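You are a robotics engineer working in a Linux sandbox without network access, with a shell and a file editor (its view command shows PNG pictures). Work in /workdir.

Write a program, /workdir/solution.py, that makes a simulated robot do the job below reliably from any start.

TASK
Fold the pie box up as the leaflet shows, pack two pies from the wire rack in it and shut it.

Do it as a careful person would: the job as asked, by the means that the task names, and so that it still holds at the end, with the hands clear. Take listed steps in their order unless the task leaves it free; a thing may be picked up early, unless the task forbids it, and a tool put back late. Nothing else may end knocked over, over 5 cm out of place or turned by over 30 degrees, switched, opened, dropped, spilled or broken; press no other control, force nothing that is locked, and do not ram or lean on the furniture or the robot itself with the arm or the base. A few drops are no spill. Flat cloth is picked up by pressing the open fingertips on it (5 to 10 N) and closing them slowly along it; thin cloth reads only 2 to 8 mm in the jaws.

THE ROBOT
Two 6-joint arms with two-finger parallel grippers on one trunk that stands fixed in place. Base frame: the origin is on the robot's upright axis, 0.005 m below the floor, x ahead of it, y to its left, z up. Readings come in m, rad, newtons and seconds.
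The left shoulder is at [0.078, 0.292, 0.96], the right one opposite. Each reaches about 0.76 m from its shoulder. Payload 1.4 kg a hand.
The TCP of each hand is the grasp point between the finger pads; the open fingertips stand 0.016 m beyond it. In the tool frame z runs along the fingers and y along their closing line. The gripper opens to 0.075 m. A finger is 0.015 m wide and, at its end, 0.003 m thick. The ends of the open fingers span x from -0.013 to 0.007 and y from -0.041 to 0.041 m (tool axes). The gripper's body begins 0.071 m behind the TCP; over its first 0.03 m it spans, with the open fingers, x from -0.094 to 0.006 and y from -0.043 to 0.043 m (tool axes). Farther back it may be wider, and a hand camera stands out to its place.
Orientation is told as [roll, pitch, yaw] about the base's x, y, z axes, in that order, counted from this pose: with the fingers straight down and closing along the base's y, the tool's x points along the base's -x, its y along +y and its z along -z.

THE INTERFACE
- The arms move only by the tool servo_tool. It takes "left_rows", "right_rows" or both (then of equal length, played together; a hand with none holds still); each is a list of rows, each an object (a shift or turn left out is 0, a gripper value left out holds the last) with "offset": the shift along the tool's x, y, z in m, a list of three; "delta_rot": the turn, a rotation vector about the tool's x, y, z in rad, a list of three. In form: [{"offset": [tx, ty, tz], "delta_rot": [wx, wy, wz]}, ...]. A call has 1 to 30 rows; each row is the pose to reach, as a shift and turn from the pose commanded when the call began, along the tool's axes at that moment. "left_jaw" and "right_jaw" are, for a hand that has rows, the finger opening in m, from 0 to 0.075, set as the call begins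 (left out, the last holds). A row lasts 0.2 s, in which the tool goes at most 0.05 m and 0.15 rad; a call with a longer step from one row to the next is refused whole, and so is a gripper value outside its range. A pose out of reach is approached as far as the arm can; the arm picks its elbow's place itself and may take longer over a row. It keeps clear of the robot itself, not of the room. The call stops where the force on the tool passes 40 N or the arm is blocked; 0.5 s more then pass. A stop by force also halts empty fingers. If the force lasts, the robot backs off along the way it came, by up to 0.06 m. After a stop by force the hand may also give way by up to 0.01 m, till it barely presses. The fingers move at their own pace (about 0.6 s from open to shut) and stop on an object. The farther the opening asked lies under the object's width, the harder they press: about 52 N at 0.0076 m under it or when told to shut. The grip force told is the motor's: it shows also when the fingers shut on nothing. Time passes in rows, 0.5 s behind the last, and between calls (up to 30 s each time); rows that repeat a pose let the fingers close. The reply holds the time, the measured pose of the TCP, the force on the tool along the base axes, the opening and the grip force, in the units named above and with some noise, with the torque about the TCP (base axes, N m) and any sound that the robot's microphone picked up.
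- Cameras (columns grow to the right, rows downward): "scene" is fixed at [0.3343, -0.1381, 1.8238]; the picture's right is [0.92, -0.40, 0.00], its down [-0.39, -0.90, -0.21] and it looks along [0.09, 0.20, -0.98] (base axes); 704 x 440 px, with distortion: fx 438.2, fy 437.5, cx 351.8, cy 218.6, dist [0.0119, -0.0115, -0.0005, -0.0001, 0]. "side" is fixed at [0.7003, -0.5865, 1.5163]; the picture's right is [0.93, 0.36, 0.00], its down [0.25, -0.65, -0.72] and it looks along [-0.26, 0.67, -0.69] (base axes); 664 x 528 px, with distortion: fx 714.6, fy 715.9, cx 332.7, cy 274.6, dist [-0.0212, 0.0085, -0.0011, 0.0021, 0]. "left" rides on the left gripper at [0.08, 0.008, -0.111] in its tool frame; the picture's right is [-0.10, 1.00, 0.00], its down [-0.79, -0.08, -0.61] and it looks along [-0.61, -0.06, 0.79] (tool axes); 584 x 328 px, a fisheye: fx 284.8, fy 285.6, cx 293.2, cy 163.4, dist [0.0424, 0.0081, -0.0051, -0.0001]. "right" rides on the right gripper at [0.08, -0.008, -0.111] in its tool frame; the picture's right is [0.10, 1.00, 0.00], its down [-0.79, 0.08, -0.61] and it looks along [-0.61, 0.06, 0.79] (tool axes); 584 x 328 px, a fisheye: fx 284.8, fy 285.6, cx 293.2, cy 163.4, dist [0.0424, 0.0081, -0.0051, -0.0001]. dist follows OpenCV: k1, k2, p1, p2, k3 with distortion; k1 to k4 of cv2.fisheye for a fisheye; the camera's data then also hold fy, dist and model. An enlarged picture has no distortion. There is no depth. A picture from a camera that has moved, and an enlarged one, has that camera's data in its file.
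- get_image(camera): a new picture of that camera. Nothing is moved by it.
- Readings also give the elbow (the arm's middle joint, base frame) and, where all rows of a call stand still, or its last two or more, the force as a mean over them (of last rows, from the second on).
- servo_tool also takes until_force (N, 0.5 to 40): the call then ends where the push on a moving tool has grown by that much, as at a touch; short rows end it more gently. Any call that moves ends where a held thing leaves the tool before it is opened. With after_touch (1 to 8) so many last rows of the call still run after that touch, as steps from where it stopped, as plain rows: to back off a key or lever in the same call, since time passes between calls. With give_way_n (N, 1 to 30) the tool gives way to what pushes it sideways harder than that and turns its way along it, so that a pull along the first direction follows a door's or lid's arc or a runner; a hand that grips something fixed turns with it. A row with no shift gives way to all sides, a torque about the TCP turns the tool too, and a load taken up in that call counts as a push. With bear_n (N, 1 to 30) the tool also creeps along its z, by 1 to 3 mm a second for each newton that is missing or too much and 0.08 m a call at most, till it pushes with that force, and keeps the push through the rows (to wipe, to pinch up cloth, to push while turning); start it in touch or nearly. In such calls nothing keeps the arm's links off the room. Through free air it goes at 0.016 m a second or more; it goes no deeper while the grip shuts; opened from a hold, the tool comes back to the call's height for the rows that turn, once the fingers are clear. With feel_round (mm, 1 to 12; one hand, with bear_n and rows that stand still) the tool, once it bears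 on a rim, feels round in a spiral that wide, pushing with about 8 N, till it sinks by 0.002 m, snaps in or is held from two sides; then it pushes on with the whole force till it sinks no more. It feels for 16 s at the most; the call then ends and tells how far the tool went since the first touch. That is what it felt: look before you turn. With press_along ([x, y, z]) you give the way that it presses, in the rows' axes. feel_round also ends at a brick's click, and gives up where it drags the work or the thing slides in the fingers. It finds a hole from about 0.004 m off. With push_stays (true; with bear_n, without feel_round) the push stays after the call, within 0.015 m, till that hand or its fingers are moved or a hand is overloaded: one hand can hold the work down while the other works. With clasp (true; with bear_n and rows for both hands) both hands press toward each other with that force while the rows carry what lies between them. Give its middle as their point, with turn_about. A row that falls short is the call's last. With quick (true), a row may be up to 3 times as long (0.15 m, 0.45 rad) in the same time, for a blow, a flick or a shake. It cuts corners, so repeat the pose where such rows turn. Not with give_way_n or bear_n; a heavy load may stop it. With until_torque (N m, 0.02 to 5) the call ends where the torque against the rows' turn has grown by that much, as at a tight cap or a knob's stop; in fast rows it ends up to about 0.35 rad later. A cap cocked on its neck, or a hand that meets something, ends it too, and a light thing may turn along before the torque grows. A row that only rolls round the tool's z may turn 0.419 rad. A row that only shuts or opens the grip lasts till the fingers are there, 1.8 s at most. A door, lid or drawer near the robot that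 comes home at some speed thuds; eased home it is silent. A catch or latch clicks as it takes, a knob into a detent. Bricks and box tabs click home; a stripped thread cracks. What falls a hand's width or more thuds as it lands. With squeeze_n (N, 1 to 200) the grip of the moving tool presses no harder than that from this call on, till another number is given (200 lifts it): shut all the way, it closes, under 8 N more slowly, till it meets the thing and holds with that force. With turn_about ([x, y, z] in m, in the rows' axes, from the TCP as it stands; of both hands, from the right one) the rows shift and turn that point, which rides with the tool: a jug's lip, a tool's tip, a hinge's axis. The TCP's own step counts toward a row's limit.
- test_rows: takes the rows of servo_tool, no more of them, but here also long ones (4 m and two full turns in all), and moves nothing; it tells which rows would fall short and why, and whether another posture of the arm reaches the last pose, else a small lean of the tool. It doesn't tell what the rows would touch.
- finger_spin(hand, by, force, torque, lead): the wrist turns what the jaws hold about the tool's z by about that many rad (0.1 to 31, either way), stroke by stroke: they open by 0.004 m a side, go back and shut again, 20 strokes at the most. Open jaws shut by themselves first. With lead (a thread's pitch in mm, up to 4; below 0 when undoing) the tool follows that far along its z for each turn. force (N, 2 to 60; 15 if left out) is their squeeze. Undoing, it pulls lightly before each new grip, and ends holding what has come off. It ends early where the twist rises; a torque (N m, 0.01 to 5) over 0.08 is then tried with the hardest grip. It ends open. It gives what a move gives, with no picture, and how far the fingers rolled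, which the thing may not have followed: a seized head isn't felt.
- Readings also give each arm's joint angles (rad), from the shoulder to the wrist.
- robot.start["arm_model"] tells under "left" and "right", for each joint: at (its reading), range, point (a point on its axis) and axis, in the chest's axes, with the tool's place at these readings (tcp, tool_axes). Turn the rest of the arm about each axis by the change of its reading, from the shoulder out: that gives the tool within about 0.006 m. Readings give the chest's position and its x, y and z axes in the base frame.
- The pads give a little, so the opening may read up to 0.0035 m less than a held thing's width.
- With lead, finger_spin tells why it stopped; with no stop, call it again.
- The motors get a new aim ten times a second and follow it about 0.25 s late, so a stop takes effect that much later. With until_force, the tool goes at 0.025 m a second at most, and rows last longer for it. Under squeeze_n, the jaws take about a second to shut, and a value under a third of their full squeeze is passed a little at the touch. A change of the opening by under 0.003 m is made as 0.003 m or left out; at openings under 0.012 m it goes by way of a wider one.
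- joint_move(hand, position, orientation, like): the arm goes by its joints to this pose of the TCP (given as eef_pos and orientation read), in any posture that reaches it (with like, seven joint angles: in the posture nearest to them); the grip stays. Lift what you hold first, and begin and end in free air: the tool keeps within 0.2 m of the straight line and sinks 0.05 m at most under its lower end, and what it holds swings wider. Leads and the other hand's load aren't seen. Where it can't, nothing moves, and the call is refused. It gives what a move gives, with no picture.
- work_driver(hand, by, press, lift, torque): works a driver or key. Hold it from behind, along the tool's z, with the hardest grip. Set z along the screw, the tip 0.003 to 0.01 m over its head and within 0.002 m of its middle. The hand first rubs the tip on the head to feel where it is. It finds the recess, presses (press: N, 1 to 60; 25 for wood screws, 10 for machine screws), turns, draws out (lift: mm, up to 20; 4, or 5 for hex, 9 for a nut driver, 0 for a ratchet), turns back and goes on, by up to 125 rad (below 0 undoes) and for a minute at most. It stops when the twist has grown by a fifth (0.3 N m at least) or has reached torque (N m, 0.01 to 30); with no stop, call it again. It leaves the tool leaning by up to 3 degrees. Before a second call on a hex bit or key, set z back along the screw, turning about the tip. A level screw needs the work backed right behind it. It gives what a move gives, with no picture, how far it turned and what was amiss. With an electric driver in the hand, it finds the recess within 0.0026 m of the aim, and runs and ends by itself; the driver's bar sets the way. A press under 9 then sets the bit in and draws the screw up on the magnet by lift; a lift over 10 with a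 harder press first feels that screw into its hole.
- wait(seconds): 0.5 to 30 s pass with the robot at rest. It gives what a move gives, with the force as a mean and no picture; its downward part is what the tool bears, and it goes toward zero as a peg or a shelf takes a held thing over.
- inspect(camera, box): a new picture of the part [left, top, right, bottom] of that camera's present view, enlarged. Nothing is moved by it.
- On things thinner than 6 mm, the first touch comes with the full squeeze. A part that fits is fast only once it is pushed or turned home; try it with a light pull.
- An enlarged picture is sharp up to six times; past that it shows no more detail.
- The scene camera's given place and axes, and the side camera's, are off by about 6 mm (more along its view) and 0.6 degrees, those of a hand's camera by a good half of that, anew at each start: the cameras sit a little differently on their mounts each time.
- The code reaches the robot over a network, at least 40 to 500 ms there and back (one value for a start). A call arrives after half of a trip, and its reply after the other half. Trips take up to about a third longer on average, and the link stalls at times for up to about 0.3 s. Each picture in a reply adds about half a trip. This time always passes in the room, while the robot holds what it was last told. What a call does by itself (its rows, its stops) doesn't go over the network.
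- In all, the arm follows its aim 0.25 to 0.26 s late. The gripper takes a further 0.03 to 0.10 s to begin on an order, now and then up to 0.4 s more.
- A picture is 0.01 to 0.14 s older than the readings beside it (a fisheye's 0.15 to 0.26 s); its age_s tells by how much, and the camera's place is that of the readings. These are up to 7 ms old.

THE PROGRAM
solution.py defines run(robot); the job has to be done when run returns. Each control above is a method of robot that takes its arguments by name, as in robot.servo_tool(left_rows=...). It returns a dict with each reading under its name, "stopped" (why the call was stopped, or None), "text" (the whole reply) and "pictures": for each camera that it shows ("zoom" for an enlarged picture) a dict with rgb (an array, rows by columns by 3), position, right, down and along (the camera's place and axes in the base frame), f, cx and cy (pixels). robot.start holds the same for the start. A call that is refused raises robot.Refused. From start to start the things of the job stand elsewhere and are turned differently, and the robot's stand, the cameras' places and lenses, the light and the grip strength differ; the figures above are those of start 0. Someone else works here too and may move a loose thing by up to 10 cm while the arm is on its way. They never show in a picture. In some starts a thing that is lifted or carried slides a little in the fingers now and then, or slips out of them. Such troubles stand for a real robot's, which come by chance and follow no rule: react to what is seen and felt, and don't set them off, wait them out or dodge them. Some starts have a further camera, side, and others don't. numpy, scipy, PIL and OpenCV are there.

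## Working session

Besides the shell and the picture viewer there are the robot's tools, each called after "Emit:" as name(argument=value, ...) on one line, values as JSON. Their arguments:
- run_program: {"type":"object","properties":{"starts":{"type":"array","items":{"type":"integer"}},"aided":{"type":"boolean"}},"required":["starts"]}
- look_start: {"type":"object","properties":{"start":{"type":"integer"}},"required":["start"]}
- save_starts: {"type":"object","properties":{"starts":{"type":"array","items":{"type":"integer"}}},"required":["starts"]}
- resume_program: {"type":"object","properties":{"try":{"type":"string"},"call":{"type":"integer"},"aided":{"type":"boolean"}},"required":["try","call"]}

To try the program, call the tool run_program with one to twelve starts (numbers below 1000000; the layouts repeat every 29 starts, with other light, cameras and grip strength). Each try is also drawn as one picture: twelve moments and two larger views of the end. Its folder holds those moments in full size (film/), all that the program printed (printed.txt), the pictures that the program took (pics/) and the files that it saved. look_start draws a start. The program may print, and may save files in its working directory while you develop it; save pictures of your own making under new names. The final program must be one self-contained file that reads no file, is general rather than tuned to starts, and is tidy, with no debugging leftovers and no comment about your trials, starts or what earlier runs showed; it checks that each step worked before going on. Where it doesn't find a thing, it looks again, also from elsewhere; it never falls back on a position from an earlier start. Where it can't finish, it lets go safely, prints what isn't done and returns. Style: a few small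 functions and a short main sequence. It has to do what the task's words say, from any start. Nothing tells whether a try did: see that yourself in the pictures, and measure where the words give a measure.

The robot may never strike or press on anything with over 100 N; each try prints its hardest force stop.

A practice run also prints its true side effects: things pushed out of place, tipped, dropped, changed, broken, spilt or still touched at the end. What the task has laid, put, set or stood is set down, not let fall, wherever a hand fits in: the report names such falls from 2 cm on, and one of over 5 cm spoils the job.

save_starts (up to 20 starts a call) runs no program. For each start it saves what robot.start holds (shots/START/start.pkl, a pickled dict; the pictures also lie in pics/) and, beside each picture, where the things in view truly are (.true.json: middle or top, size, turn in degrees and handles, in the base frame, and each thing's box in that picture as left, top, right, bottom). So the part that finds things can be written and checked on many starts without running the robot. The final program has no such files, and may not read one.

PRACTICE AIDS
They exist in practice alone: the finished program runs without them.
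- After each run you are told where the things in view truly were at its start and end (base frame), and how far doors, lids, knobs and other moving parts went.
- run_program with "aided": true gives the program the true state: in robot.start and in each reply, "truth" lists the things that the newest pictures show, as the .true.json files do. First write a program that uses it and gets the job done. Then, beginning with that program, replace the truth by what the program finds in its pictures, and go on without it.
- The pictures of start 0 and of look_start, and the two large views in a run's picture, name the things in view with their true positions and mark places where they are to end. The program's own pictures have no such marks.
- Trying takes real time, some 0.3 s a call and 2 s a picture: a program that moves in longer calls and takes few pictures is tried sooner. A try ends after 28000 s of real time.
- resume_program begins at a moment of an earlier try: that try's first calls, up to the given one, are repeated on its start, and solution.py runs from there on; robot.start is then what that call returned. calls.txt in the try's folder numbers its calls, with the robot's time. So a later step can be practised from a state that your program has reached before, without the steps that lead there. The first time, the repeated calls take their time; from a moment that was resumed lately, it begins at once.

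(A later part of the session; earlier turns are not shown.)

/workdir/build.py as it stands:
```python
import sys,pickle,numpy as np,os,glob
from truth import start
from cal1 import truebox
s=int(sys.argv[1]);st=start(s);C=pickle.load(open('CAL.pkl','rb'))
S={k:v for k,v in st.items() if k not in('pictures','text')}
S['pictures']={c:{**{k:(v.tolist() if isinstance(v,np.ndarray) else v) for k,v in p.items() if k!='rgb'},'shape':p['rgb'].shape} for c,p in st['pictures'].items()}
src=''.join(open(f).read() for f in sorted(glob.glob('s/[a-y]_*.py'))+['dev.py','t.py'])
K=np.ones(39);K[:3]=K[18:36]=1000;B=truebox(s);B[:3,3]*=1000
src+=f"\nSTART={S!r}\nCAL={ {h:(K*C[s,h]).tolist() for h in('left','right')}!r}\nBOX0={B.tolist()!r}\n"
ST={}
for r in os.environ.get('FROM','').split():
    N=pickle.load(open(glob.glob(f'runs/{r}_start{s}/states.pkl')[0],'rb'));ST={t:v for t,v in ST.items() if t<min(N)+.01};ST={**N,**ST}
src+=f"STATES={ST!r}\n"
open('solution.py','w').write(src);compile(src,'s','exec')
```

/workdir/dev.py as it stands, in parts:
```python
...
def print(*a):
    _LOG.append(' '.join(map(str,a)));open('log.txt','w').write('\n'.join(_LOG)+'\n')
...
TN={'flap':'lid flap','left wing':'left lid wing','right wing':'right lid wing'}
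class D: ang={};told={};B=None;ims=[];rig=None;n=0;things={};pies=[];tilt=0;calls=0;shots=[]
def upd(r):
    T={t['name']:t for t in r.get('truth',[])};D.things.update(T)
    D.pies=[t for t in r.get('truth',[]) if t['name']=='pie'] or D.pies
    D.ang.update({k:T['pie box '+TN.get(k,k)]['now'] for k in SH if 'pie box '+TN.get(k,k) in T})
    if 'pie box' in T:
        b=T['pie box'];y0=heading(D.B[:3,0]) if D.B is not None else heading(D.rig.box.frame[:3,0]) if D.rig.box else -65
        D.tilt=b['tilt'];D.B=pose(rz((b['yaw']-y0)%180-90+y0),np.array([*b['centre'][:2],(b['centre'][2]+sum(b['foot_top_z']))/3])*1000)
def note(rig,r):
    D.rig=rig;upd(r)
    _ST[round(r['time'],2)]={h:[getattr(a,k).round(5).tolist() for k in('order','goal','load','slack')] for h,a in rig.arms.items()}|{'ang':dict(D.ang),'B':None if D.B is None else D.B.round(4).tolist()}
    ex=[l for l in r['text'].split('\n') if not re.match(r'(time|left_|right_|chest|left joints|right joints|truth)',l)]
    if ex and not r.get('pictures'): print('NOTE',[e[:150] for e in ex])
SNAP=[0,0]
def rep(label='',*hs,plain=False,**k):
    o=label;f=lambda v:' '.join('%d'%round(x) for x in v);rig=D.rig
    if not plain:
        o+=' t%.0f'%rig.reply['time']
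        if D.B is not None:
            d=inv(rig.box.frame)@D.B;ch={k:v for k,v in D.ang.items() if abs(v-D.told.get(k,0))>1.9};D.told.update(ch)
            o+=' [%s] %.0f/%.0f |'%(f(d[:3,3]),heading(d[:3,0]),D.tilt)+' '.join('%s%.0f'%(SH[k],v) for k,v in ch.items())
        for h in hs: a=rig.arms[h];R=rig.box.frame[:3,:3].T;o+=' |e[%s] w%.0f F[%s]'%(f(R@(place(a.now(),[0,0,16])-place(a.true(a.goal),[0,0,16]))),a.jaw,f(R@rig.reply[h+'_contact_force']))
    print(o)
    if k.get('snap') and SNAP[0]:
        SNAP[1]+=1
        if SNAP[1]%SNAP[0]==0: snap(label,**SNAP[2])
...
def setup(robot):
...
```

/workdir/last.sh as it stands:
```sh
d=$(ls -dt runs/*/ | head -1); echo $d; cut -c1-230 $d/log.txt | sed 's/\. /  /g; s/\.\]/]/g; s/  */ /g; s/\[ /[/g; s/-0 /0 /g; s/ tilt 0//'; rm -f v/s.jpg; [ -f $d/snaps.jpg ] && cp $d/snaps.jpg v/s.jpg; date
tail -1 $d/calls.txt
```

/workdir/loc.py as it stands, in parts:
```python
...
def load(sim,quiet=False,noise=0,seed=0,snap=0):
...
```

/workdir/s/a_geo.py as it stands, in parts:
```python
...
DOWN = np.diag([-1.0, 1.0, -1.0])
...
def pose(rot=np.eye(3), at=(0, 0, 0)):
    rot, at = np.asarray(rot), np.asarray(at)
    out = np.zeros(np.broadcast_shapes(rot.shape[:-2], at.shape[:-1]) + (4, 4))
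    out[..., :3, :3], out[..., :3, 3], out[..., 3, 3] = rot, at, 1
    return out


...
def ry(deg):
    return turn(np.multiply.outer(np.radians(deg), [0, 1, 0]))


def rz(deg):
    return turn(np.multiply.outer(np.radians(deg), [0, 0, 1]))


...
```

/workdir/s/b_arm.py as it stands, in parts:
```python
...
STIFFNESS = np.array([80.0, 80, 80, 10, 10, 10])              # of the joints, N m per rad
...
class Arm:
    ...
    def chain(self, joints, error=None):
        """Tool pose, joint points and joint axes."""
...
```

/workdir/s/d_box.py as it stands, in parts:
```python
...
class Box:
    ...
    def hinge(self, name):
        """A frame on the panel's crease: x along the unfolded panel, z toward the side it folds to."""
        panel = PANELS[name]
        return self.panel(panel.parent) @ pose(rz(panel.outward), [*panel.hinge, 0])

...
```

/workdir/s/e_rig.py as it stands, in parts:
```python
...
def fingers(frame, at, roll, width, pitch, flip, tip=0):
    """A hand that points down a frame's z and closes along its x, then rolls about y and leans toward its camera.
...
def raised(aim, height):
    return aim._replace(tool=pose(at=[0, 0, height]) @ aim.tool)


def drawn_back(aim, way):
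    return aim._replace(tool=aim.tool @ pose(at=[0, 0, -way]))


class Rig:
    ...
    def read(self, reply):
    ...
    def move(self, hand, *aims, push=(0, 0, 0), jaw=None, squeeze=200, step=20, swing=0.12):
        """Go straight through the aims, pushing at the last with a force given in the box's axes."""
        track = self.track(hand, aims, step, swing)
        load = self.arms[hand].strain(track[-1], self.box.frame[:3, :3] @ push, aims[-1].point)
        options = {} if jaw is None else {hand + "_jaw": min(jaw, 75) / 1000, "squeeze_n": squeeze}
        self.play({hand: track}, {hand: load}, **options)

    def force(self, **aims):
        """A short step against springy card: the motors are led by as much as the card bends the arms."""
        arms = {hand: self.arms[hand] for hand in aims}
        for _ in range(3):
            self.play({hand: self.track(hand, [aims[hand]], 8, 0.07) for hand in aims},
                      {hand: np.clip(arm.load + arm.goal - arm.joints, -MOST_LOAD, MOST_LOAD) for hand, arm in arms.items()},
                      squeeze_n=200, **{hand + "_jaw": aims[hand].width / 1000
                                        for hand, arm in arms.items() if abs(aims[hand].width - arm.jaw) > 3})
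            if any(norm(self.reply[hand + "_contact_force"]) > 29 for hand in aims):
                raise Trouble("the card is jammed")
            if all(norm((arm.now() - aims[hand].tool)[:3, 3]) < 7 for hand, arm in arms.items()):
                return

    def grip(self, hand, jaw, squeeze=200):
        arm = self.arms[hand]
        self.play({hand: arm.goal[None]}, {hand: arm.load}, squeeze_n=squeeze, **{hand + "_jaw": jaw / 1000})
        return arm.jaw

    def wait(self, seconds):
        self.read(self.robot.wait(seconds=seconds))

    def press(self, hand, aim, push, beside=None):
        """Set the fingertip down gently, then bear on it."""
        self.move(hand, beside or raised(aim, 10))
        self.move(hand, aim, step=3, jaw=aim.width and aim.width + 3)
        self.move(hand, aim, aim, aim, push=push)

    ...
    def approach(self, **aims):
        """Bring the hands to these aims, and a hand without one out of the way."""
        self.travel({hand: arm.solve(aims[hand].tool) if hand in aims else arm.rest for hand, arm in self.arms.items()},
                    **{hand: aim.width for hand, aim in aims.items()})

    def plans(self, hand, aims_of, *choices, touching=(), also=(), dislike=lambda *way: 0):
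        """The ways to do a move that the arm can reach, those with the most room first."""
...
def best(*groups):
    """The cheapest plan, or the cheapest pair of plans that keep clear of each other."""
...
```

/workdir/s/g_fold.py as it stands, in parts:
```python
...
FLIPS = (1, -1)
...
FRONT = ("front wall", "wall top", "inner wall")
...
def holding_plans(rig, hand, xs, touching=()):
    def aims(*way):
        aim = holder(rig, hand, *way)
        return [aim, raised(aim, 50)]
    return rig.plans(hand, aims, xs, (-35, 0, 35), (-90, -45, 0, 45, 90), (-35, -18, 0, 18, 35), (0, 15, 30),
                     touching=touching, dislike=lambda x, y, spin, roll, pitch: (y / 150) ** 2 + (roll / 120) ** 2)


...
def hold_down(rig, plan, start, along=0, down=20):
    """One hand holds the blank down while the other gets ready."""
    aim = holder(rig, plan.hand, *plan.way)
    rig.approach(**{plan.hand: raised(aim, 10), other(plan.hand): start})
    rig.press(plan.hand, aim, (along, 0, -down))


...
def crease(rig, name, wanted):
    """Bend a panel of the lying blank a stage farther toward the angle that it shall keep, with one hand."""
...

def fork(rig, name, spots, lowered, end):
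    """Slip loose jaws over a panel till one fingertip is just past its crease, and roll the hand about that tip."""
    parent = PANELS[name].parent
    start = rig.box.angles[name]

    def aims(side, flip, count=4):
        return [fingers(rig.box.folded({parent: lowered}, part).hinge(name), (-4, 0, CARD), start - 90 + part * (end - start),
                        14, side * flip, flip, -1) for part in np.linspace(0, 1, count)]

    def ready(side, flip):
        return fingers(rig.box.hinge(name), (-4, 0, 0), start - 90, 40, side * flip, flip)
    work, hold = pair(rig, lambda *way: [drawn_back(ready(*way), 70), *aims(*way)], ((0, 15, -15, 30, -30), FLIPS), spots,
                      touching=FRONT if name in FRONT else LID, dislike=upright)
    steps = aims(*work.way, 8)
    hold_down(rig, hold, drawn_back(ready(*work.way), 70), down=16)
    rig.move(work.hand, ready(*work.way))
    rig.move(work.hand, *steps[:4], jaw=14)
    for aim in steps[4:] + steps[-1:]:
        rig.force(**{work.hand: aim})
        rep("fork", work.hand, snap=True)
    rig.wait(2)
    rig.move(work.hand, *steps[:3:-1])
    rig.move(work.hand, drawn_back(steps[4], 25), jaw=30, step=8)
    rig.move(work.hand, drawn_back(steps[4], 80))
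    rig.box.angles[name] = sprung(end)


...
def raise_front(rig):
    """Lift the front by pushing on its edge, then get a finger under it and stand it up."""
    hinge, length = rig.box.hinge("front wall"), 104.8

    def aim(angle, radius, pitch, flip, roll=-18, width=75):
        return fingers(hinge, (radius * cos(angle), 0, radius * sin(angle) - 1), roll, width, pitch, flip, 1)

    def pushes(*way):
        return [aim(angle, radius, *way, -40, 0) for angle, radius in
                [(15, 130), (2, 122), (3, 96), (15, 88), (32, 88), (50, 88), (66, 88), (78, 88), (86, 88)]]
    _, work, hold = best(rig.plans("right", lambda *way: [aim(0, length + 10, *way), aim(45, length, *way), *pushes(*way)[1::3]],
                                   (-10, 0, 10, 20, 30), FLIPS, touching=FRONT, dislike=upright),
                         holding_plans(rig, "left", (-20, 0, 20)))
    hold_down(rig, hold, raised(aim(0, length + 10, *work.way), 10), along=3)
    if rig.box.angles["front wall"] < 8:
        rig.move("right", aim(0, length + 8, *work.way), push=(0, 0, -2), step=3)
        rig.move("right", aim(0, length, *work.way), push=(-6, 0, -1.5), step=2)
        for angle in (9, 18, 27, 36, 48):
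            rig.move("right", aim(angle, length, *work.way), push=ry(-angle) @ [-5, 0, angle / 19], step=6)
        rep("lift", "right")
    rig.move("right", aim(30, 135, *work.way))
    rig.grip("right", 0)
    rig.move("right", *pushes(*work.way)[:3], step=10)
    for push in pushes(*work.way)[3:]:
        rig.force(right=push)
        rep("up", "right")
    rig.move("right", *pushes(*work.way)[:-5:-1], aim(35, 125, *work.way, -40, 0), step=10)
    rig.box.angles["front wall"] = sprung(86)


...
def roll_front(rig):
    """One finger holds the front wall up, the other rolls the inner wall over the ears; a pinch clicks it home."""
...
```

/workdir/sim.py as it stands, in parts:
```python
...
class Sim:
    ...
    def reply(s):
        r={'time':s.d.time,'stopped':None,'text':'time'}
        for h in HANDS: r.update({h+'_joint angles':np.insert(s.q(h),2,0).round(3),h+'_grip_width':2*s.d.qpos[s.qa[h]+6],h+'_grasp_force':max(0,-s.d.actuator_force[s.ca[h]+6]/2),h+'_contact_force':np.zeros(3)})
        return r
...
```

Emit:
resume_program(try="043_start1", call=315, aided=true)

```text
start 1: the program ran to its end; ended at 763 s after 46 calls; force stops 0; side effects: none; picture: runs/045_start1/film.png
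truly, at the start (base frame, m): pie box middle [0.352, 0.151, 0.725], turned 23.0 degrees; pie middle [0.383, -0.16, 0.751], turned -173.0 degrees; pie box inside top [0.351, 0.152, 0.726], turned 23.0 degrees; pie middle [0.471, -0.155, 0.751], turned -180.0 degrees; wire rack middle [0.427, -0.157, 0.73], turned 93.0 degrees; pie box inner wall middle [0.41, 0.01, 0.725], turned to -0.0 degrees (shut 90.0, open 0.0); pie box wall top middle [0.399, 0.036, 0.725], turned to -0.0 degrees (shut 90.0, open 0.0); pie box left front ear middle [0.289, 0.022, 0.725], turned to -0.0 degrees (shut 90.0, open 0.0); pie box back wall middle [0.315, 0.238, 0.725], turned to -0.0 degrees (shut 90.0, open 0.0); pie box left back ear middle [0.217, 0.197, 0.725], turned to 0.0 degrees (shut 90.0, open 0.0); pie box left side middle [0.253, 0.109, 0.725], turned to 0.0 degrees (shut 90.0, open 0.0); pie box front wall middle [0.388, 0.063, 0.725], turned to -0.0 degrees (shut 90.0, open 0.0); pie box lid middle [0.281, 0.321, 0.725], turned to 0.0 degrees (shut 90.0, open 0.0); pie box left lid wing middle [0.191, 0.287, 0.725], turned to 0.0 degrees (shut 90.0, open 0.0); pie box right back ear middle [0.415, 0.279, 0.725], turned to 0.0 degrees (shut 90.0, open 0.0); pie box right side middle [0.451, 0.192, 0.725], turned to -0.0 degrees (shut 90.0, open 0.0)
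truly, at the end (base frame, m): pie box middle [0.336, 0.109, 0.725], turned 3.0 degrees; pie middle [0.383, -0.16, 0.751], turned -173.0 degrees; pie box inside top [0.336, 0.111, 0.727], turned 3.0 degrees; pie middle [0.471, -0.155, 0.751], turned -180.0 degrees; napkin middle [0.351, -0.435, 0.745], its own corners [[0.298, -0.457, 0.726], [0.361, -0.526, 0.729], [0.409, -0.491, 0.727], [0.353, -0.308, 0.726]], 28% lying open; pie box lid flap middle [0.32, 0.378, 0.725], turned to 0.0 degrees (shut 90.0, open 0.0); pie box left lid wing middle [0.229, 0.29, 0.725], turned to 0.1 degrees (shut 90.0, open 0.0); pie box lid middle [0.325, 0.293, 0.725], turned to -0.0 degrees (shut 90.0, open 0.0); pie box right lid wing middle [0.421, 0.302, 0.725], turned to 0.3 degrees (shut 90.0, open 0.0); wire rack middle [0.427, -0.157, 0.73], turned 93.0 degrees; pie box left back ear middle [0.278, 0.176, 0.751], turned to 80.0 degrees (shut 90.0, open 0.0); pie box back wall middle [0.33, 0.204, 0.725], turned to 0.0 degrees (shut 90.0, open 0.0); pie box right back ear middle [0.386, 0.183, 0.751], turned to 80.0 degrees (shut 90.0, open 0.0); pie box left side middle [0.254, 0.104, 0.751], turned to 88.9 degrees (shut 90.0, open 0.0); pie box right side middle [0.418, 0.114, 0.751], turned to 88.8 degrees (shut 90.0, open 0.0); teal t-shirt middle [0.45, 0.777, 0.747], its own corners (two of the hem, then the upper outer ends) [[0.36, 0.763, 0.725], [0.426, 0.7, 0.739], [0.499, 0.686, 0.734], [0.421, 0.88, 0.725]], the middle of its top edge [0.554, 0.737, 0.738], 24% lying open
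truly, parts that move: pie box inner wall turns from 90 (shut) to 0 (open) degrees: -0 at the start, -0 to 109.7 on the way, 105.1 at the end; pie box wall top turns from 90 (shut) to 0 (open) degrees: -0 at the start, -0 to 85.6 on the way, 73.8 at the end; pie box left front ear turns from 90 (shut) to 0 (open) degrees: -0 at the start, -0 to 107.7 on the way, 89.6 at the end; pie box back wall turns from 90 (shut) to 0 (open) degrees: -0 at the start, -0 to 0.8 on the way, 0 at the end; pie box left back ear turns from 90 (shut) to 0 (open) degrees: 0 at the start, 0 to 80 on the way, 80 at the end; pie box left side turns from 90 (shut) to 0 (open) degrees: 0 at the start, 0 to 90.3 on the way, 88.9 at the end; pie box front wall turns from 90 (shut) to 0 (open) degrees: -0 at the start, -0 to 92 on the way, 89.7 at the end; pie box lid turns from 90 (shut) to 0 (open) degrees: 0 at the start, 0 to 0 on the way, -0 at the end
```

```bash
cd /workdir && sh last.sh
```

```text
runs/045_start1/
resume 688.0 686.8
plan 2.79 [('r', 0.06, (-10, -1)), ('l', 0.08, (-35, 0, -45, 0, 30))]
curl t703 [0 0 0] -0/0 |LS88 RS83 LB80 RB80 LF82 RF81 FW27 |e[1 1 2] w0 F[2 0 2]
curl t705 [0 0 0] -0/0 | |e[0 3 1] w0 F[2 -2 1]
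curl t706 [0 0 0] -0/0 |FW35 |e[2 0 -4] w15 F[-1 1 -1]
curl t708 [0 0 0] -0/0 |LS86 FW47 WT4 IW3 |e[3 -2 -4] w30 F[0 -2 -4]
curl t710 [0 0 0] -0/0 |LF85 RF84 FW62 |e[3 -2 -2] w30 F[2 0 -5]
curl t711 [0 0 0] -0/0 |LF88 RF87 FW77 |e[3 -1 1] w30 F[3 -3 1]
curl t712 [0 0 0] -0/0 |LF90 RF89 FW89 |e[-1 0 4] w30 F[6 -9 2]
curl t714 [0 0 0] -0/0 |WT10 IW8 |e[0 4 2] w30 F[5 -6 2]
curl t715 [0 0 0] -0/0 |LF103 RF99 FW92 WT14 IW10 |e[3 2 5] w30 F[8 -6 4]
curl t719 [0 0 0] -0/0 |LS84 WT38 |e[-5 3 7] w25 F[5 -2 7]
curl t722 [0 0 0] -0/0 |WT52 |e[-6 2 7] w22 F[-1 1 12]
curl t726 [0 0 0] -0/0 |LF97 WT58 |e[-5 2 9] w22 F[2 -3 20]
curl t729 [0 0 0] -0/0 |LF93 RF93 FW87 WT66 |e[0 0 6] w22 F[0 2 27]
curl t733 [17 -4 0] -0/0 |LS90 RS90 LF90 RF90 FW89 WT84 IW82 |e[22 -7 -25] w28 F[0 -6 -3]
curl t737 [18 -4 0] -0/0 |WT71 IW65 |e[11 -1 5] w28 F[6 -3 3]
curl t740 [18 -4 0] -0/0 |WT78 |e[9 -2 4] w29 F[15 -8 10]
NOTE ['stopped in row 1 (right hand): the held thing left the tool; the commanded pose is now the measured one']
curl t744 [14 -4 0] 1/0 |WT85 IW77 |e[6 1 -4] w23 F[2 9 12]
curl t745 [14 -4 0] 1/0 |WT74 IW94 |e[3 1 -4] w17 F[-1 11 7]
NOTE ['stopped in row 1 (right hand): the held thing left the tool; the commanded pose is now the measured one']
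curl t749 [8 -3 0] 1/0 |IW106 |e[-1 3 -5] w10 F[5 5 7]
pinch t751 [8 -3 0] 1/0 | |e[-1 3 -5] w9 F[4 6 6]
open t753 [8 -3 0] 1/0 | |e[-6 6 -4] w70 F[0 1 -1]
look t761 [0 0 0] -0/0 |
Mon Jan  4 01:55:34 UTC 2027
361 762.2 s get_image
```

```bash
cd /workdir
python3 - <<'E'
t=open('dev.py').read()
t=t.replace("    if ex and not r.get('pictures')","    ex+=[l for l in r['text'].split('\\n') if re.search('click|sound|heard|thud',l) and l not in ex]\n    if ex and not r.get('pictures')")
open('dev.py','w').write(t)
E
cat > t.py <<'E'
look=true_look
def main(robot):
    rig=setup(robot);print(list(rig.reply))
    h=rig.box.hinge('front wall')
    a=fingers(h,(-50,0,60),0,60,0,1);a=a._replace(tool=rig.box.frame@pose(ry(-10)@DOWN@rz(0),[30,0,85]))
    def eye(l):
        rig.approach(left=a);rig.wait(.5);r=robot.get_image(camera='left');upd(r);cv2.imwrite(l+'.png',r['pictures']['left']['rgb'][...,::-1]);rep(l)
    eye('a')
    for y in(0,45,-45):
        f=lambda *w:[fingers(h@pose(rz(90),[-3.2,y,52]),(0,0,0),r,0,0,fl) for r,fl in[w]]
        _,p=best(rig.plans('right',f,(0,-15,15),FLIPS,touching=FRONT));aim=f(*p.way)[0]
        rig.approach(right=raised(aim,15));rig.press('right',aim,(0,0,-8));upd(robot.get_image(camera='right'));rep('8','right')
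        for P in(16,24,32): rig.move('right',aim,aim,push=(0,0,-P));rep(str(P),'right')
        rig.move('right',aim,raised(aim,15));rep('off')
    eye('b')
E
FROM="032 040 041 042 043 045" python3 build.py 1
```

```text
(no output)
```

Emit:
resume_program(try="045_start1", call=361, aided=true)

```text
start 1: the program ran to its end; ended at 829 s after 38 calls; force stops 0; side effects: none; picture: runs/046_start1/film.png
truly, at the start (base frame, m): pie box middle [0.352, 0.151, 0.725], turned 23.0 degrees; pie middle [0.383, -0.16, 0.751], turned -173.0 degrees; pie box inside top [0.351, 0.152, 0.726], turned 23.0 degrees; pie middle [0.471, -0.155, 0.751], turned -180.0 degrees; wire rack middle [0.427, -0.157, 0.73], turned 93.0 degrees; pie box inner wall middle [0.41, 0.01, 0.725], turned to -0.0 degrees (shut 90.0, open 0.0); pie box wall top middle [0.399, 0.036, 0.725], turned to -0.0 degrees (shut 90.0, open 0.0); pie box left front ear middle [0.289, 0.022, 0.725], turned to -0.0 degrees (shut 90.0, open 0.0); pie box back wall middle [0.315, 0.238, 0.725], turned to -0.0 degrees (shut 90.0, open 0.0); pie box left back ear middle [0.217, 0.197, 0.725], turned to 0.0 degrees (shut 90.0, open 0.0); pie box left side middle [0.253, 0.109, 0.725], turned to 0.0 degrees (shut 90.0, open 0.0); pie box front wall middle [0.388, 0.063, 0.725], turned to -0.0 degrees (shut 90.0, open 0.0); pie box lid middle [0.281, 0.321, 0.725], turned to 0.0 degrees (shut 90.0, open 0.0); pie box left lid wing middle [0.191, 0.287, 0.725], turned to 0.0 degrees (shut 90.0, open 0.0); pie box right back ear middle [0.415, 0.279, 0.725], turned to 0.0 degrees (shut 90.0, open 0.0); pie box right side middle [0.451, 0.192, 0.725], turned to -0.0 degrees (shut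 90.0, open 0.0)
truly, at the end (base frame, m): pie box middle [0.336, 0.109, 0.725], turned 3.0 degrees; pie middle [0.383, -0.16, 0.751], turned -173.0 degrees; pie box inside top [0.336, 0.111, 0.727], turned 3.0 degrees; pie middle [0.471, -0.155, 0.751], turned -180.0 degrees; pie box wall top middle [0.34, 0.043, 0.776], turned to 91.5 degrees (shut 90.0, open 0.0); pie box inner wall middle [0.34, 0.047, 0.751], turned to 87.7 degrees (shut 90.0, open 0.0); pie box front wall middle [0.34, 0.04, 0.751], turned to 89.4 degrees (shut 90.0, open 0.0); pie box left front ear middle [0.288, 0.04, 0.751], turned to 89.6 degrees (shut 90.0, open 0.0); pie box right front ear middle [0.392, 0.046, 0.751], turned to 89.6 degrees (shut 90.0, open 0.0); pie box left side middle [0.254, 0.104, 0.751], turned to 89.3 degrees (shut 90.0, open 0.0); pie box right side middle [0.418, 0.114, 0.751], turned to 89.3 degrees (shut 90.0, open 0.0); pie box left back ear middle [0.278, 0.176, 0.751], turned to 80.0 degrees (shut 90.0, open 0.0); pie box right back ear middle [0.385, 0.183, 0.751], turned to 80.0 degrees (shut 90.0, open 0.0); pie box back wall middle [0.33, 0.204, 0.725], turned to -0.1 degrees (shut 90.0, open 0.0); napkin middle [0.351, -0.435, 0.745], its own corners [[0.298, -0.457, 0.726], [0.361, -0.526, 0.729], [0.409, -0.491, 0.727], [0.353, -0.308, 0.726]], 28% lying open; pie box lid middle [0.325, 0.293, 0.725], turned to 0.1 degrees (shut 90.0, open 0.0)
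truly, parts that move: pie box inner wall turns from 90 (shut) to 0 (open) degrees: -0 at the start, -0 to 109.7 on the way, 87.7 at the end; pie box wall top turns from 90 (shut) to 0 (open) degrees: -0 at the start, -0 to 91.5 on the way, 91.5 at the end; pie box left front ear turns from 90 (shut) to 0 (open) degrees: -0 at the start, -0 to 107.7 on the way, 89.6 at the end; pie box back wall turns from 90 (shut) to 0 (open) degrees: -0 at the start, -0.1 to 0.8 on the way, -0.1 at the end; pie box left back ear turns from 90 (shut) to 0 (open) degrees: 0 at the start, 0 to 80 on the way, 80 at the end; pie box left side turns from 90 (shut) to 0 (open) degrees: 0 at the start, 0 to 90.3 on the way, 89.3 at the end; pie box front wall turns from 90 (shut) to 0 (open) degrees: -0 at the start, -0 to 92 on the way, 89.4 at the end; pie box lid turns from 90 (shut) to 0 (open) degrees: 0 at the start, 0 to 0.1 on the way, 0.1 at the end
```

```bash
cd /workdir && sh last.sh; python3 -c "
import cv2,numpy as np
cv2.imwrite('v/a.jpg',cv2.resize(np.hstack([cv2.imread('runs/046_start1/%s.png'%k) for k in 'ab']),None,fx=1.3,fy=1.3))"
```

```text
runs/046_start1/
resume 762.2 761.1
['stopped', 'text', 'time', 'left_eef_pos', 'left_orientation', 'left_contact_force', 'left_torque', 'left_grip_width', 'left_grasp_force', 'left_joint angles', 'left_elbow', 'right_eef_pos', 'right_orientation', 'right_contact_fo
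a t771 [0 0 0] -0/0 |LS89 RS89 LB80 RB80 LF90 RF90 FW90 WT74 IW105
plan 0.00 [('r', 0.0, (15, -1))]
NOTE ['heard: click, click']
8 t783 [0 0 0] -0/0 |WT81 IW98 |e[-7 3 4] w0 F[5 -2 12]
16 t785 [0 0 0] -0/0 |WT83 IW96 |e[-7 2 2] w0 F[2 -1 20]
24 t786 [0 0 0] -0/0 |WT88 IW91 |e[-6 0 -2] w0 F[2 -1 26]
32 t788 [0 0 0] -0/0 | |e[-5 -2 -7] w0 F[0 0 31]
off t790 [0 0 0] -0/0 |
plan 0.00 [('r', 0.0, (15, -1))]
8 t798 [0 0 0] -0/0 | |e[-9 3 3] w0 F[1 -1 11]
16 t800 [0 0 0] -0/0 | |e[-9 2 1] w0 F[0 0 18]
24 t801 [0 0 0] -0/0 | |e[-8 0 -2] w0 F[-1 0 25]
32 t802 [0 0 0] -0/0 | |e[-6 -3 -9] w0 F[0 -2 31]
off t804 [0 0 0] -0/0 |
plan 0.00 [('r', 0.0, (0, -1))]
8 t813 [0 0 0] -0/0 | |e[-11 6 3] w0 F[0 -1 12]
16 t815 [0 0 0] -0/0 | |e[-11 5 1] w0 F[2 -2 20]
24 t816 [0 0 0] -0/0 | |e[-11 4 -1] w0 F[1 -1 27]
32 t818 [0 0 0] -0/0 |WT91 IW88 |e[-7 2 -6] w0 F[3 -3 32]
off t819 [0 0 0] -0/0 |
b t828 [0 0 0] -0/0 |
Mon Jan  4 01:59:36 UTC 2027
399 828.1 s get_image
```

View /workdir/v/a.jpg

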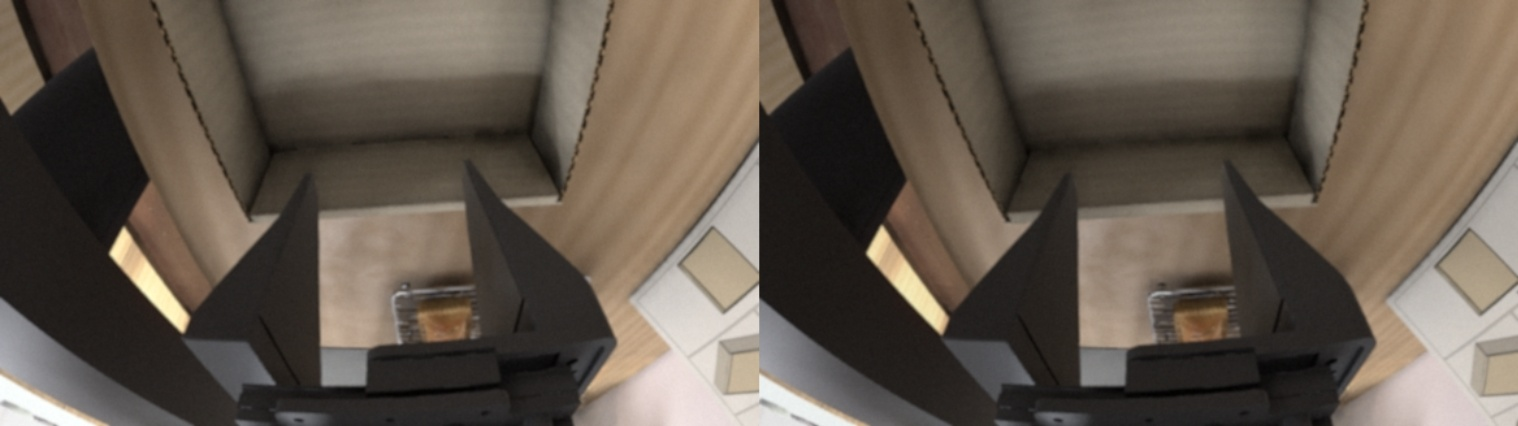

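```bash
cd /workdir
cat > x.py <<'E'
import pickle,numpy as np
L=pickle.load(open('runs/006_start1/log.pkl','rb'));print(type(L),len(L));
e=L[3] if isinstance(L,list) else None
print({k:(v if not isinstance(v,(dict,np.ndarray)) else (list(v) if isinstance(v,dict) else v.shape)) for k,v in e.items()} if isinstance(e,dict) else [type(x) for x in e])
E
python3 x.py | cut -c1-1500
```

```text
<class 'list'> 57
[<class 'str'>, <class 'tuple'>, <class 'dict'>]
```

```bash
cd /workdir && python3 - <<'E'
t=open('dev.py').read()
t=t.replace("SNAP=[0,0]","""def led(rig,h):
    a=rig.arms[h];tool,pts,ax=a.chain(a.joints);F=np.array(rig.reply[h+'_contact_force']);M=np.array(rig.reply[h+'_torque'])
    o=a.joints-(ax*(np.cross(tool[:3,3]-pts,F)/1000+M)).sum(-1)/STIFFNESS
    return ((o-a.order)*1000).round(),(a.chain(o)[0]-a.chain(a.order)[0])[:3,3].round()
SNAP=[0,0]""")
t=t.replace("f(R@rig.reply[h+'_contact_force']))","f(R@rig.reply[h+'_contact_force']))+(' %s %s'%led(rig,h) if D.led else '')").replace("class D: ","class D: led=0;")
open('dev.py','w').write(t)
E
cat > t.py <<'E'
look=true_look
def main(robot):
    global CURL
    rig=setup(robot);D.led=1
    CURL=[(120,22,-35,0),(90,22,-40,0),(76,52,-45,15),(57,73,-45,30),(34,86,-45,44),(12,90,-45,44),(-3,90,-43,44),(-13,83,-40,44),(-18,72,-35,44),(-18,62,-30,44),(-18,54,-25,40),(-18,49,-20,34),(-20,44,-16,30),(-24,37,-12,30),(-26,29,-6,30),(-25,23,0,27),(-20,19,0,23),(-14,17,0,16),(-9,14,0,10)]
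    roll_front(rig);rep('open','right');look(rig)
E
FROM="032 040 041 042 043" python3 build.py 1
```

```text
(no output)
```

Emit:
resume_program(try="043_start1", call=315, aided=true)

```text
start 1: the program ran to its end; ended at 755 s after 41 calls; force stops 0; side effects: none; picture: runs/047_start1/film.png
truly, at the start (base frame, m): pie box middle [0.352, 0.151, 0.725], turned 23.0 degrees; pie middle [0.383, -0.16, 0.751], turned -173.0 degrees; pie box inside top [0.351, 0.152, 0.726], turned 23.0 degrees; pie middle [0.471, -0.155, 0.751], turned -180.0 degrees; wire rack middle [0.427, -0.157, 0.73], turned 93.0 degrees; pie box inner wall middle [0.41, 0.01, 0.725], turned to -0.0 degrees (shut 90.0, open 0.0); pie box wall top middle [0.399, 0.036, 0.725], turned to -0.0 degrees (shut 90.0, open 0.0); pie box left front ear middle [0.289, 0.022, 0.725], turned to -0.0 degrees (shut 90.0, open 0.0); pie box back wall middle [0.315, 0.238, 0.725], turned to -0.0 degrees (shut 90.0, open 0.0); pie box left back ear middle [0.217, 0.197, 0.725], turned to 0.0 degrees (shut 90.0, open 0.0); pie box left side middle [0.253, 0.109, 0.725], turned to 0.0 degrees (shut 90.0, open 0.0); pie box front wall middle [0.388, 0.063, 0.725], turned to -0.0 degrees (shut 90.0, open 0.0); pie box lid middle [0.281, 0.321, 0.725], turned to 0.0 degrees (shut 90.0, open 0.0); pie box left lid wing middle [0.191, 0.287, 0.725], turned to 0.0 degrees (shut 90.0, open 0.0); pie box right back ear middle [0.415, 0.279, 0.725], turned to 0.0 degrees (shut 90.0, open 0.0); pie box right side middle [0.451, 0.192, 0.725], turned to -0.0 degrees (shut 90.0, open 0.0)
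truly, at the end (base frame, m): pie box middle [0.339, 0.11, 0.725], turned 2.0 degrees; pie middle [0.383, -0.16, 0.751], turned -173.0 degrees; pie box inside top [0.339, 0.112, 0.727], turned 2.0 degrees; pie middle [0.471, -0.155, 0.751], turned -180.0 degrees; napkin middle [0.351, -0.435, 0.745], its own corners [[0.298, -0.457, 0.726], [0.361, -0.526, 0.729], [0.409, -0.491, 0.727], [0.353, -0.308, 0.726]], 28% lying open; pie box lid flap middle [0.328, 0.379, 0.725], turned to 0.0 degrees (shut 90.0, open 0.0); pie box left lid wing middle [0.235, 0.293, 0.725], turned to 0.1 degrees (shut 90.0, open 0.0); pie box lid middle [0.331, 0.294, 0.725], turned to 0.0 degrees (shut 90.0, open 0.0); pie box right lid wing middle [0.427, 0.301, 0.725], turned to 0.2 degrees (shut 90.0, open 0.0); pie box left back ear middle [0.282, 0.179, 0.751], turned to 80.0 degrees (shut 90.0, open 0.0); pie box back wall middle [0.335, 0.205, 0.725], turned to -0.0 degrees (shut 90.0, open 0.0); wire rack middle [0.427, -0.157, 0.73], turned 93.0 degrees; pie box right back ear middle [0.39, 0.183, 0.752], turned to 80.0 degrees (shut 90.0, open 0.0); pie box left side middle [0.257, 0.107, 0.751], turned to 88.1 degrees (shut 90.0, open 0.0); pie box right side middle [0.421, 0.114, 0.751], turned to 87.9 degrees (shut 90.0, open 0.0); teal t-shirt middle [0.45, 0.777, 0.747], its own corners (two of the hem, then the upper outer ends) [[0.36, 0.763, 0.725], [0.426, 0.7, 0.739], [0.499, 0.686, 0.734], [0.421, 0.88, 0.725]], the middle of its top edge [0.554, 0.737, 0.738], 24% lying open
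truly, parts that move: pie box inner wall turns from 90 (shut) to 0 (open) degrees: -0 at the start, -0 to 80 on the way, 43.7 at the end; pie box wall top turns from 90 (shut) to 0 (open) degrees: -0 at the start, -0 to 97.1 on the way, 55.6 at the end; pie box left front ear turns from 90 (shut) to 0 (open) degrees: -0 at the start, -0 to 105.1 on the way, 85.9 at the end; pie box back wall turns from 90 (shut) to 0 (open) degrees: -0 at the start, -0 to -0 on the way, -0 at the end; pie box left back ear turns from 90 (shut) to 0 (open) degrees: 0 at the start, 0 to 80 on the way, 80 at the end; pie box left side turns from 90 (shut) to 0 (open) degrees: 0 at the start, 0 to 90.1 on the way, 88.1 at the end; pie box front wall turns from 90 (shut) to 0 (open) degrees: -0 at the start, -0 to 91.7 on the way, 51.6 at the end; pie box lid turns from 90 (shut) to 0 (open) degrees: 0 at the start, 0 to 0 on the way, 0 at the end
```

```bash
cd /workdir && sh last.sh
```

```text
runs/047_start1/
resume 688.0 686.8
plan 2.68 [('r', 0.06, (-10, -1)), ('l', 0.08, (-35, 0, -45, 0, 30))]
curl t703 [0 0 0] -0/0 |LS88 RS83 LB80 RB80 LF82 RF81 FW27 |e[1 1 1] w0 F[-1 0 3] [-6 -2 -3 5 43 -14] [4 -7 -4]
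curl t704 [0 0 0] -0/0 | |e[1 1 1] w0 F[2 -5 4] [-12 -11 -13 -102 52 -11] [31 1 -1]
curl t706 [0 0 0] -0/0 |FW35 |e[2 0 -4] w15 F[-1 1 -3] [3 12 -5 38 -33 3] [-9 1 2]
curl t708 [0 0 0] -0/0 |LS86 FW47 WT4 IW3 |e[3 0 -2] w30 F[0 -1 -4] [-12 1 0 -7 -35 14] [2 0 5]
curl t709 [0 0 0] -0/0 |LF85 RF84 FW62 |e[3 0 -1] w44 F[2 3 -3] [2 11 12 41 -63 7] [-16 -1 2]
curl t711 [0 0 0] -0/0 |LF88 RF87 FW78 |e[2 -1 1] w44 F[1 -1 0] [-10 -17 11 -3 -2 -6] [2 -3 4]
curl t712 [0 0 0] -0/0 |RF89 FW89 |e[-2 -1 3] w44 F[4 -5 -1] [-15 -28 -15 -82 10 24] [26 8 16]
curl t714 [0 0 0] -0/0 |LF91 WT10 IW7 |e[3 1 2] w44 F[5 -7 1] [-26 -24 -20 -127 48 12] [42 8 14]
curl t715 [0 0 0] -0/0 |LF105 RF100 FW92 WT17 IW12 |e[1 1 7] w44 F[7 -5 4] [-17 -20 -2 -102 16 13] [27 8 10]
curl t719 [0 0 0] -0/0 |LS84 LF98 RF97 WT46 |e[-8 2 6] w44 F[-1 2 7] [6 3 9 49 0 -23] [-14 -8 -3]
curl t721 [0 0 0] -0/0 |LF94 RF94 FW88 WT66 |e[-2 2 5] w40 F[0 -2 7] [-12 -28 2 -36 -7 4] [13 6 11]
curl t723 [0 0 0] -0/0 |LS90 RS90 LF89 RF89 FW82 WT93 |e[1 2 1] w34 F[4 -6 9] [-19 -33 -22 -160 4 14] [46 27 18]
curl t724 [0 0 0] -0/0 | |e[2 1 6] w30 F[3 -4 12] [-11 -28 4 -120 -3 6] [28 18 9]
curl t728 [1 0 0] -0/0 |FW89 WT97 IW61 |e[-4 -1 -31] w30 F[-1 1 11] [-1 18 -8 4 -28 2] [-4 2 -4]
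curl t731 [4 -1 0] -0/0 |WT95 IW54 |e[2 -2 -4] w30 F[-3 -1 -1] [-2 1 -7 -8 3 2] [4 2 0]
curl t736 [5 -1 0] 1/0 | |e[2 2 1] w27 F[5 -6 4] [-11 -18 -36 -181 11 16] [46 37 11]
curl t737 [5 -1 0] 1/0 |IW61 |e[0 3 4] w22 F[-9 9 2] [10 29 30 301 -4 -38] [-60 -56 10]
curl t739 [5 -1 0] 1/0 |WT93 IW67 |e[-2 1 5] w20 F[-1 1 4] [3 9 4 92 23 -12] [-16 -20 -0]
curl t742 [5 -1 0] 1/0 |WT85 IW79 |e[-3 0 7] w17 F[4 -4 12] [-6 -14 -1 -72 34 7] [21 9 1]
pinch t743 [5 -1 0] 1/0 | |e[-3 0 7] w17 F[5 -3 11] [0 -21 -6 -91 16 9] [22 18 5]
open t745 [5 -1 0] 1/0 |FW86 WT76 IW58 |e[-1 2 7] w70 F[1 -3 0] [-12 -10 -10 -56 1 4] [17 9 4]
look t753 [0 0 0] 0/0 |RS88 LF86 RF86 FW52 WT56 IW44
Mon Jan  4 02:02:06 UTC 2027
356 754.4 s get_image
```

```bash
cd /workdir
cat > t.py <<'E'
look=true_look
def main(robot):
    rig=setup(robot)
    roll_front(rig);rep('open','right');look(rig)
E
python3 - <<'E'
p='s/g_fold.py';t=open(p).read()
a=t.index("def fork(");
t=t[:a]+'''# The upper fingertip (x, z), the hand's roll and its opening, from the front wall's crease.
CURL = [(120, 22, -35, 0), (90, 22, -40, 0), (76, 52, -45, 15), (57, 73, -45, 30), (34, 86, -45, 44), (12, 90, -45, 44),
        (-3, 90, -43, 44), (-13, 83, -40, 44), (-17, 72, -35, 44), (-17, 62, -30, 44), (-18, 55, -25, 40), (-20, 51, -20, 33),
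        (-30, 51, -20, 37), (-40, 48, -16, 45), (-40, 39, -10, 43), (-37, 29, -4, 39), (-32, 20, 0, 34), (-26, 12, 0, 28)]


def roll_front(rig):
    """One finger holds the front wall up, the other rolls the inner wall over the ears; a pinch takes its tabs to the slots."""
    def aims(*way, path=CURL):
        return [fingers(rig.box.hinge("front wall"), (x, 0, z), roll, width, *way, -1) for x, z, roll, width in path]
    _, work, hold = best(rig.plans("right", lambda *way: aims(*way)[::3], (-10, 0, 10, 20, 30), FLIPS,
                                   touching=FRONT + ("left front ear", "right front ear"), dislike=upright),
                         holding_plans(rig, "left", (-35, -20, -5)))
    steps = aims(*work.way)
    hold_down(rig, hold, drawn_back(steps[0], 25), along=5, down=16)
    for aim in steps:
        rig.force(right=aim)
        rep("curl", "right", snap=True)
    rig.move("right", *aims(*work.way, path=[(-18, 9, 0, 20), (-9, 9, 0, 10)]), jaw=0, step=10)
    rep("pinch", "right")
    for roll in (-8, 0):
        rig.move("right", *aims(*work.way, path=[(-8, 10, roll, 10)]), swing=0.05)
        rep("rock", "right")
    rig.grip("right", 30)
'''
open(p,'w').write(t)
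E
FROM="032 040 041 042 043" python3 build.py 1
```

```text
(no output)
```

Emit:
resume_program(try="043_start1", call=315, aided=true)

```text
start 1: the program ran to its end; ended at 740 s after 34 calls; force stops 1, the hardest at 132 N; side effects: pie box is still touched; pie box front is still touched; pie box inner is still touched; picture: runs/048_start1/film.png
truly, at the start (base frame, m): pie box middle [0.352, 0.151, 0.725], turned 23.0 degrees; pie middle [0.383, -0.16, 0.751], turned -173.0 degrees; pie box inside top [0.351, 0.152, 0.726], turned 23.0 degrees; pie middle [0.471, -0.155, 0.751], turned -180.0 degrees; wire rack middle [0.427, -0.157, 0.73], turned 93.0 degrees; pie box inner wall middle [0.41, 0.01, 0.725], turned to -0.0 degrees (shut 90.0, open 0.0); pie box wall top middle [0.399, 0.036, 0.725], turned to -0.0 degrees (shut 90.0, open 0.0); pie box left front ear middle [0.289, 0.022, 0.725], turned to -0.0 degrees (shut 90.0, open 0.0); pie box back wall middle [0.315, 0.238, 0.725], turned to -0.0 degrees (shut 90.0, open 0.0); pie box left back ear middle [0.217, 0.197, 0.725], turned to 0.0 degrees (shut 90.0, open 0.0); pie box left side middle [0.253, 0.109, 0.725], turned to 0.0 degrees (shut 90.0, open 0.0); pie box front wall middle [0.388, 0.063, 0.725], turned to -0.0 degrees (shut 90.0, open 0.0); pie box lid middle [0.281, 0.321, 0.725], turned to 0.0 degrees (shut 90.0, open 0.0); pie box left lid wing middle [0.191, 0.287, 0.725], turned to 0.0 degrees (shut 90.0, open 0.0); pie box right back ear middle [0.415, 0.279, 0.725], turned to 0.0 degrees (shut 90.0, open 0.0); pie box right side middle [0.451, 0.192, 0.725], turned to -0.0 degrees (shut 90.0, open 0.0)
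truly, at the end (base frame, m): pie box middle [0.338, 0.113, 0.725], turned 2.0 degrees; pie middle [0.383, -0.16, 0.751], turned -173.0 degrees; pie box inside top [0.338, 0.114, 0.726], turned 2.0 degrees; pie middle [0.471, -0.155, 0.751], turned -180.0 degrees; pie box inner wall middle [0.339, 0.062, 0.754], turned to 52.8 degrees (shut 90.0, open 0.0); pie box front wall middle [0.34, 0.043, 0.751], turned to 88.5 degrees (shut 90.0, open 0.0); pie box wall top middle [0.34, 0.046, 0.776], turned to 96.6 degrees (shut 90.0, open 0.0); pie box left front ear middle [0.288, 0.045, 0.751], turned to 89.5 degrees (shut 90.0, open 0.0); pie box right front ear middle [0.392, 0.048, 0.751], turned to 89.5 degrees (shut 90.0, open 0.0); pie box right back ear middle [0.389, 0.185, 0.75], turned to 80.0 degrees (shut 90.0, open 0.0); pie box back wall middle [0.335, 0.207, 0.725], turned to 0.0 degrees (shut 90.0, open 0.0); pie box left back ear middle [0.282, 0.181, 0.75], turned to 80.0 degrees (shut 90.0, open 0.0); pie box right side middle [0.419, 0.115, 0.751], turned to 90.0 degrees (shut 90.0, open 0.0); pie box left side middle [0.256, 0.11, 0.751], turned to 90.0 degrees (shut 90.0, open 0.0); pie box lid middle [0.332, 0.297, 0.725], turned to -0.0 degrees (shut 90.0, open 0.0); pie box right lid wing middle [0.428, 0.303, 0.725], turned to 0.2 degrees (shut 90.0, open 0.0)
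truly, parts that move: pie box inner wall turns from 90 (shut) to 0 (open) degrees: -0 at the start, -0 to 52.9 on the way, 52.8 at the end; pie box wall top turns from 90 (shut) to 0 (open) degrees: -0 at the start, -0 to 98.3 on the way, 96.6 at the end; pie box left front ear turns from 90 (shut) to 0 (open) degrees: -0 at the start, -0 to 103.2 on the way, 89.5 at the end; pie box back wall turns from 90 (shut) to 0 (open) degrees: -0 at the start, -0 to -0 on the way, 0 at the end; pie box left back ear turns from 90 (shut) to 0 (open) degrees: 0 at the start, 0 to 80 on the way, 80 at the end; pie box left side turns from 90 (shut) to 0 (open) degrees: 0 at the start, 0 to 90.6 on the way, 90 at the end; pie box front wall turns from 90 (shut) to 0 (open) degrees: -0 at the start, -0 to 91.5 on the way, 88.5 at the end; pie box lid turns from 90 (shut) to 0 (open) degrees: 0 at the start, 0 to 0 on the way, -0 at the end
```

```bash
cd /workdir && sh last.sh
```

```text
runs/048_start1/
resume 688.0 686.8
plan 2.52 [('r', 0.05, (-10, -1)), ('l', 0.08, (-35, 0, -45, 0, 30))]
curl t703 [0 0 0] -0/0 |LS88 RS83 LB80 RB80 LF82 RF81 FW27 |e[1 0 0] w0 F[2 1 2]
curl t704 [0 0 0] -0/0 | |e[1 1 0] w0 F[2 -4 1]
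curl t706 [0 0 0] -0/0 |FW35 |e[1 1 -2] w15 F[0 5 -4]
curl t708 [0 0 0] -0/0 |LS86 FW47 WT4 IW3 |e[3 0 -4] w30 F[2 1 -4]
curl t709 [0 0 0] -0/0 |LF85 RF84 FW62 |e[3 0 -2] w44 F[1 5 -6]
curl t711 [0 0 0] -0/0 |LF88 RF87 FW77 |e[3 -1 0] w44 F[3 -5 1]
curl t712 [0 0 0] -0/0 |RF89 FW88 |e[0 -1 4] w44 F[4 -3 1]
curl t714 [0 0 0] -0/0 |LF91 FW91 WT10 IW8 |e[2 2 3] w44 F[5 -5 2]
curl t716 [0 0 0] -0/0 |LS84 LF103 RF99 WT24 IW12 |e[-3 2 6] w44 F[6 -5 5]
curl t720 [0 0 0] -0/0 |LF95 WT50 |e[-6 2 4] w44 F[2 -5 5]
curl t722 [0 0 0] -0/0 |WT57 IW9 |e[0 1 5] w40 F[6 -8 10]
curl t724 [0 0 0] -0/0 |LS88 RS88 RF97 WT83 |e[0 2 2] w33 F[2 -4 9]
curl t728 [0 0 0] -0/0 |WT88 IW12 |e[7 1 0] w37 F[2 4 12]
curl t732 [0 0 0] -0/0 |LS90 RS90 LF90 RF90 FW87 WT95 IW16 |e[0 -3 -5] w45 F[1 -5 1]
curl t735 [0 0 0] -0/0 |FW83 WT89 IW23 |e[3 0 6] w45 F[2 -2 8]
curl t739 [1 0 0] -0/0 |WT86 IW32 |e[0 1 11] w38 F[15 -8 17]
NOTE ['stops so far: 1, the hardest at 132 N', 'stopped in row 1 (right hand): the force on the tool passed its limit at 132 N (the readings are from after the stop); the commanded pose is now the m']
EXC Trouble('stopped in row 1 (right hand): the force on the tool passed its limit at 132 N (the readings are from after the stop); the commanded pose is now the measured one') [('run', 845), ('main', 851), ('roll_front', 768), ('
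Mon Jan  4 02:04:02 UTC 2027
349 740.1 s servo_tool
```

```bash
cd /workdir
python3 - <<'E'
p='s/g_fold.py';t=open(p).read()
a=t.index("CURL = [");b=t.index("def roll_front")
t=t[:a]+'''CURL = [(120, 22, -35, 0), (90, 22, -40, 0), (76, 52, -45, 15), (57, 73, -45, 30), (34, 86, -45, 44), (12, 90, -45, 44),
        (-3, 90, -43, 44), (-13, 83, -40, 44), (-17, 72, -35, 44), (-18, 62, -30, 44), (-20, 55, -25, 50), (-25, 52, -20, 56),
        (-32, 51, -15, 62), (-39, 47, -10, 70), (-41, 40, -6, 74), (-39, 33, -3, 70), (-36, 27, 0, 65), (-33, 21, 0, 59),
        (-29, 16, 0, 51), (-26, 12, 0, 45)]


'''+t[b:]
t=t.replace("along=5, down=16)\n    for aim in steps:","down=22)\n    for aim in steps:").replace("path=[(-18, 9, 0, 20), (-9, 9, 0, 10)]","path=[(-8, 10, 0, 10)]")
t=t.replace('''jaw=0, step=10)
    rep("pinch"''','''jaw=30)
    rig.grip("right", 0)
    rep("pinch"''')
open(p,'w').write(t)
p='s/e_rig.py';t=open(p).read()
t=t.replace("> 29 for","> 21 for");open(p,'w').write(t)
E
FROM="032 040 041 042 043" python3 build.py 1
```

```text
(no output)
```

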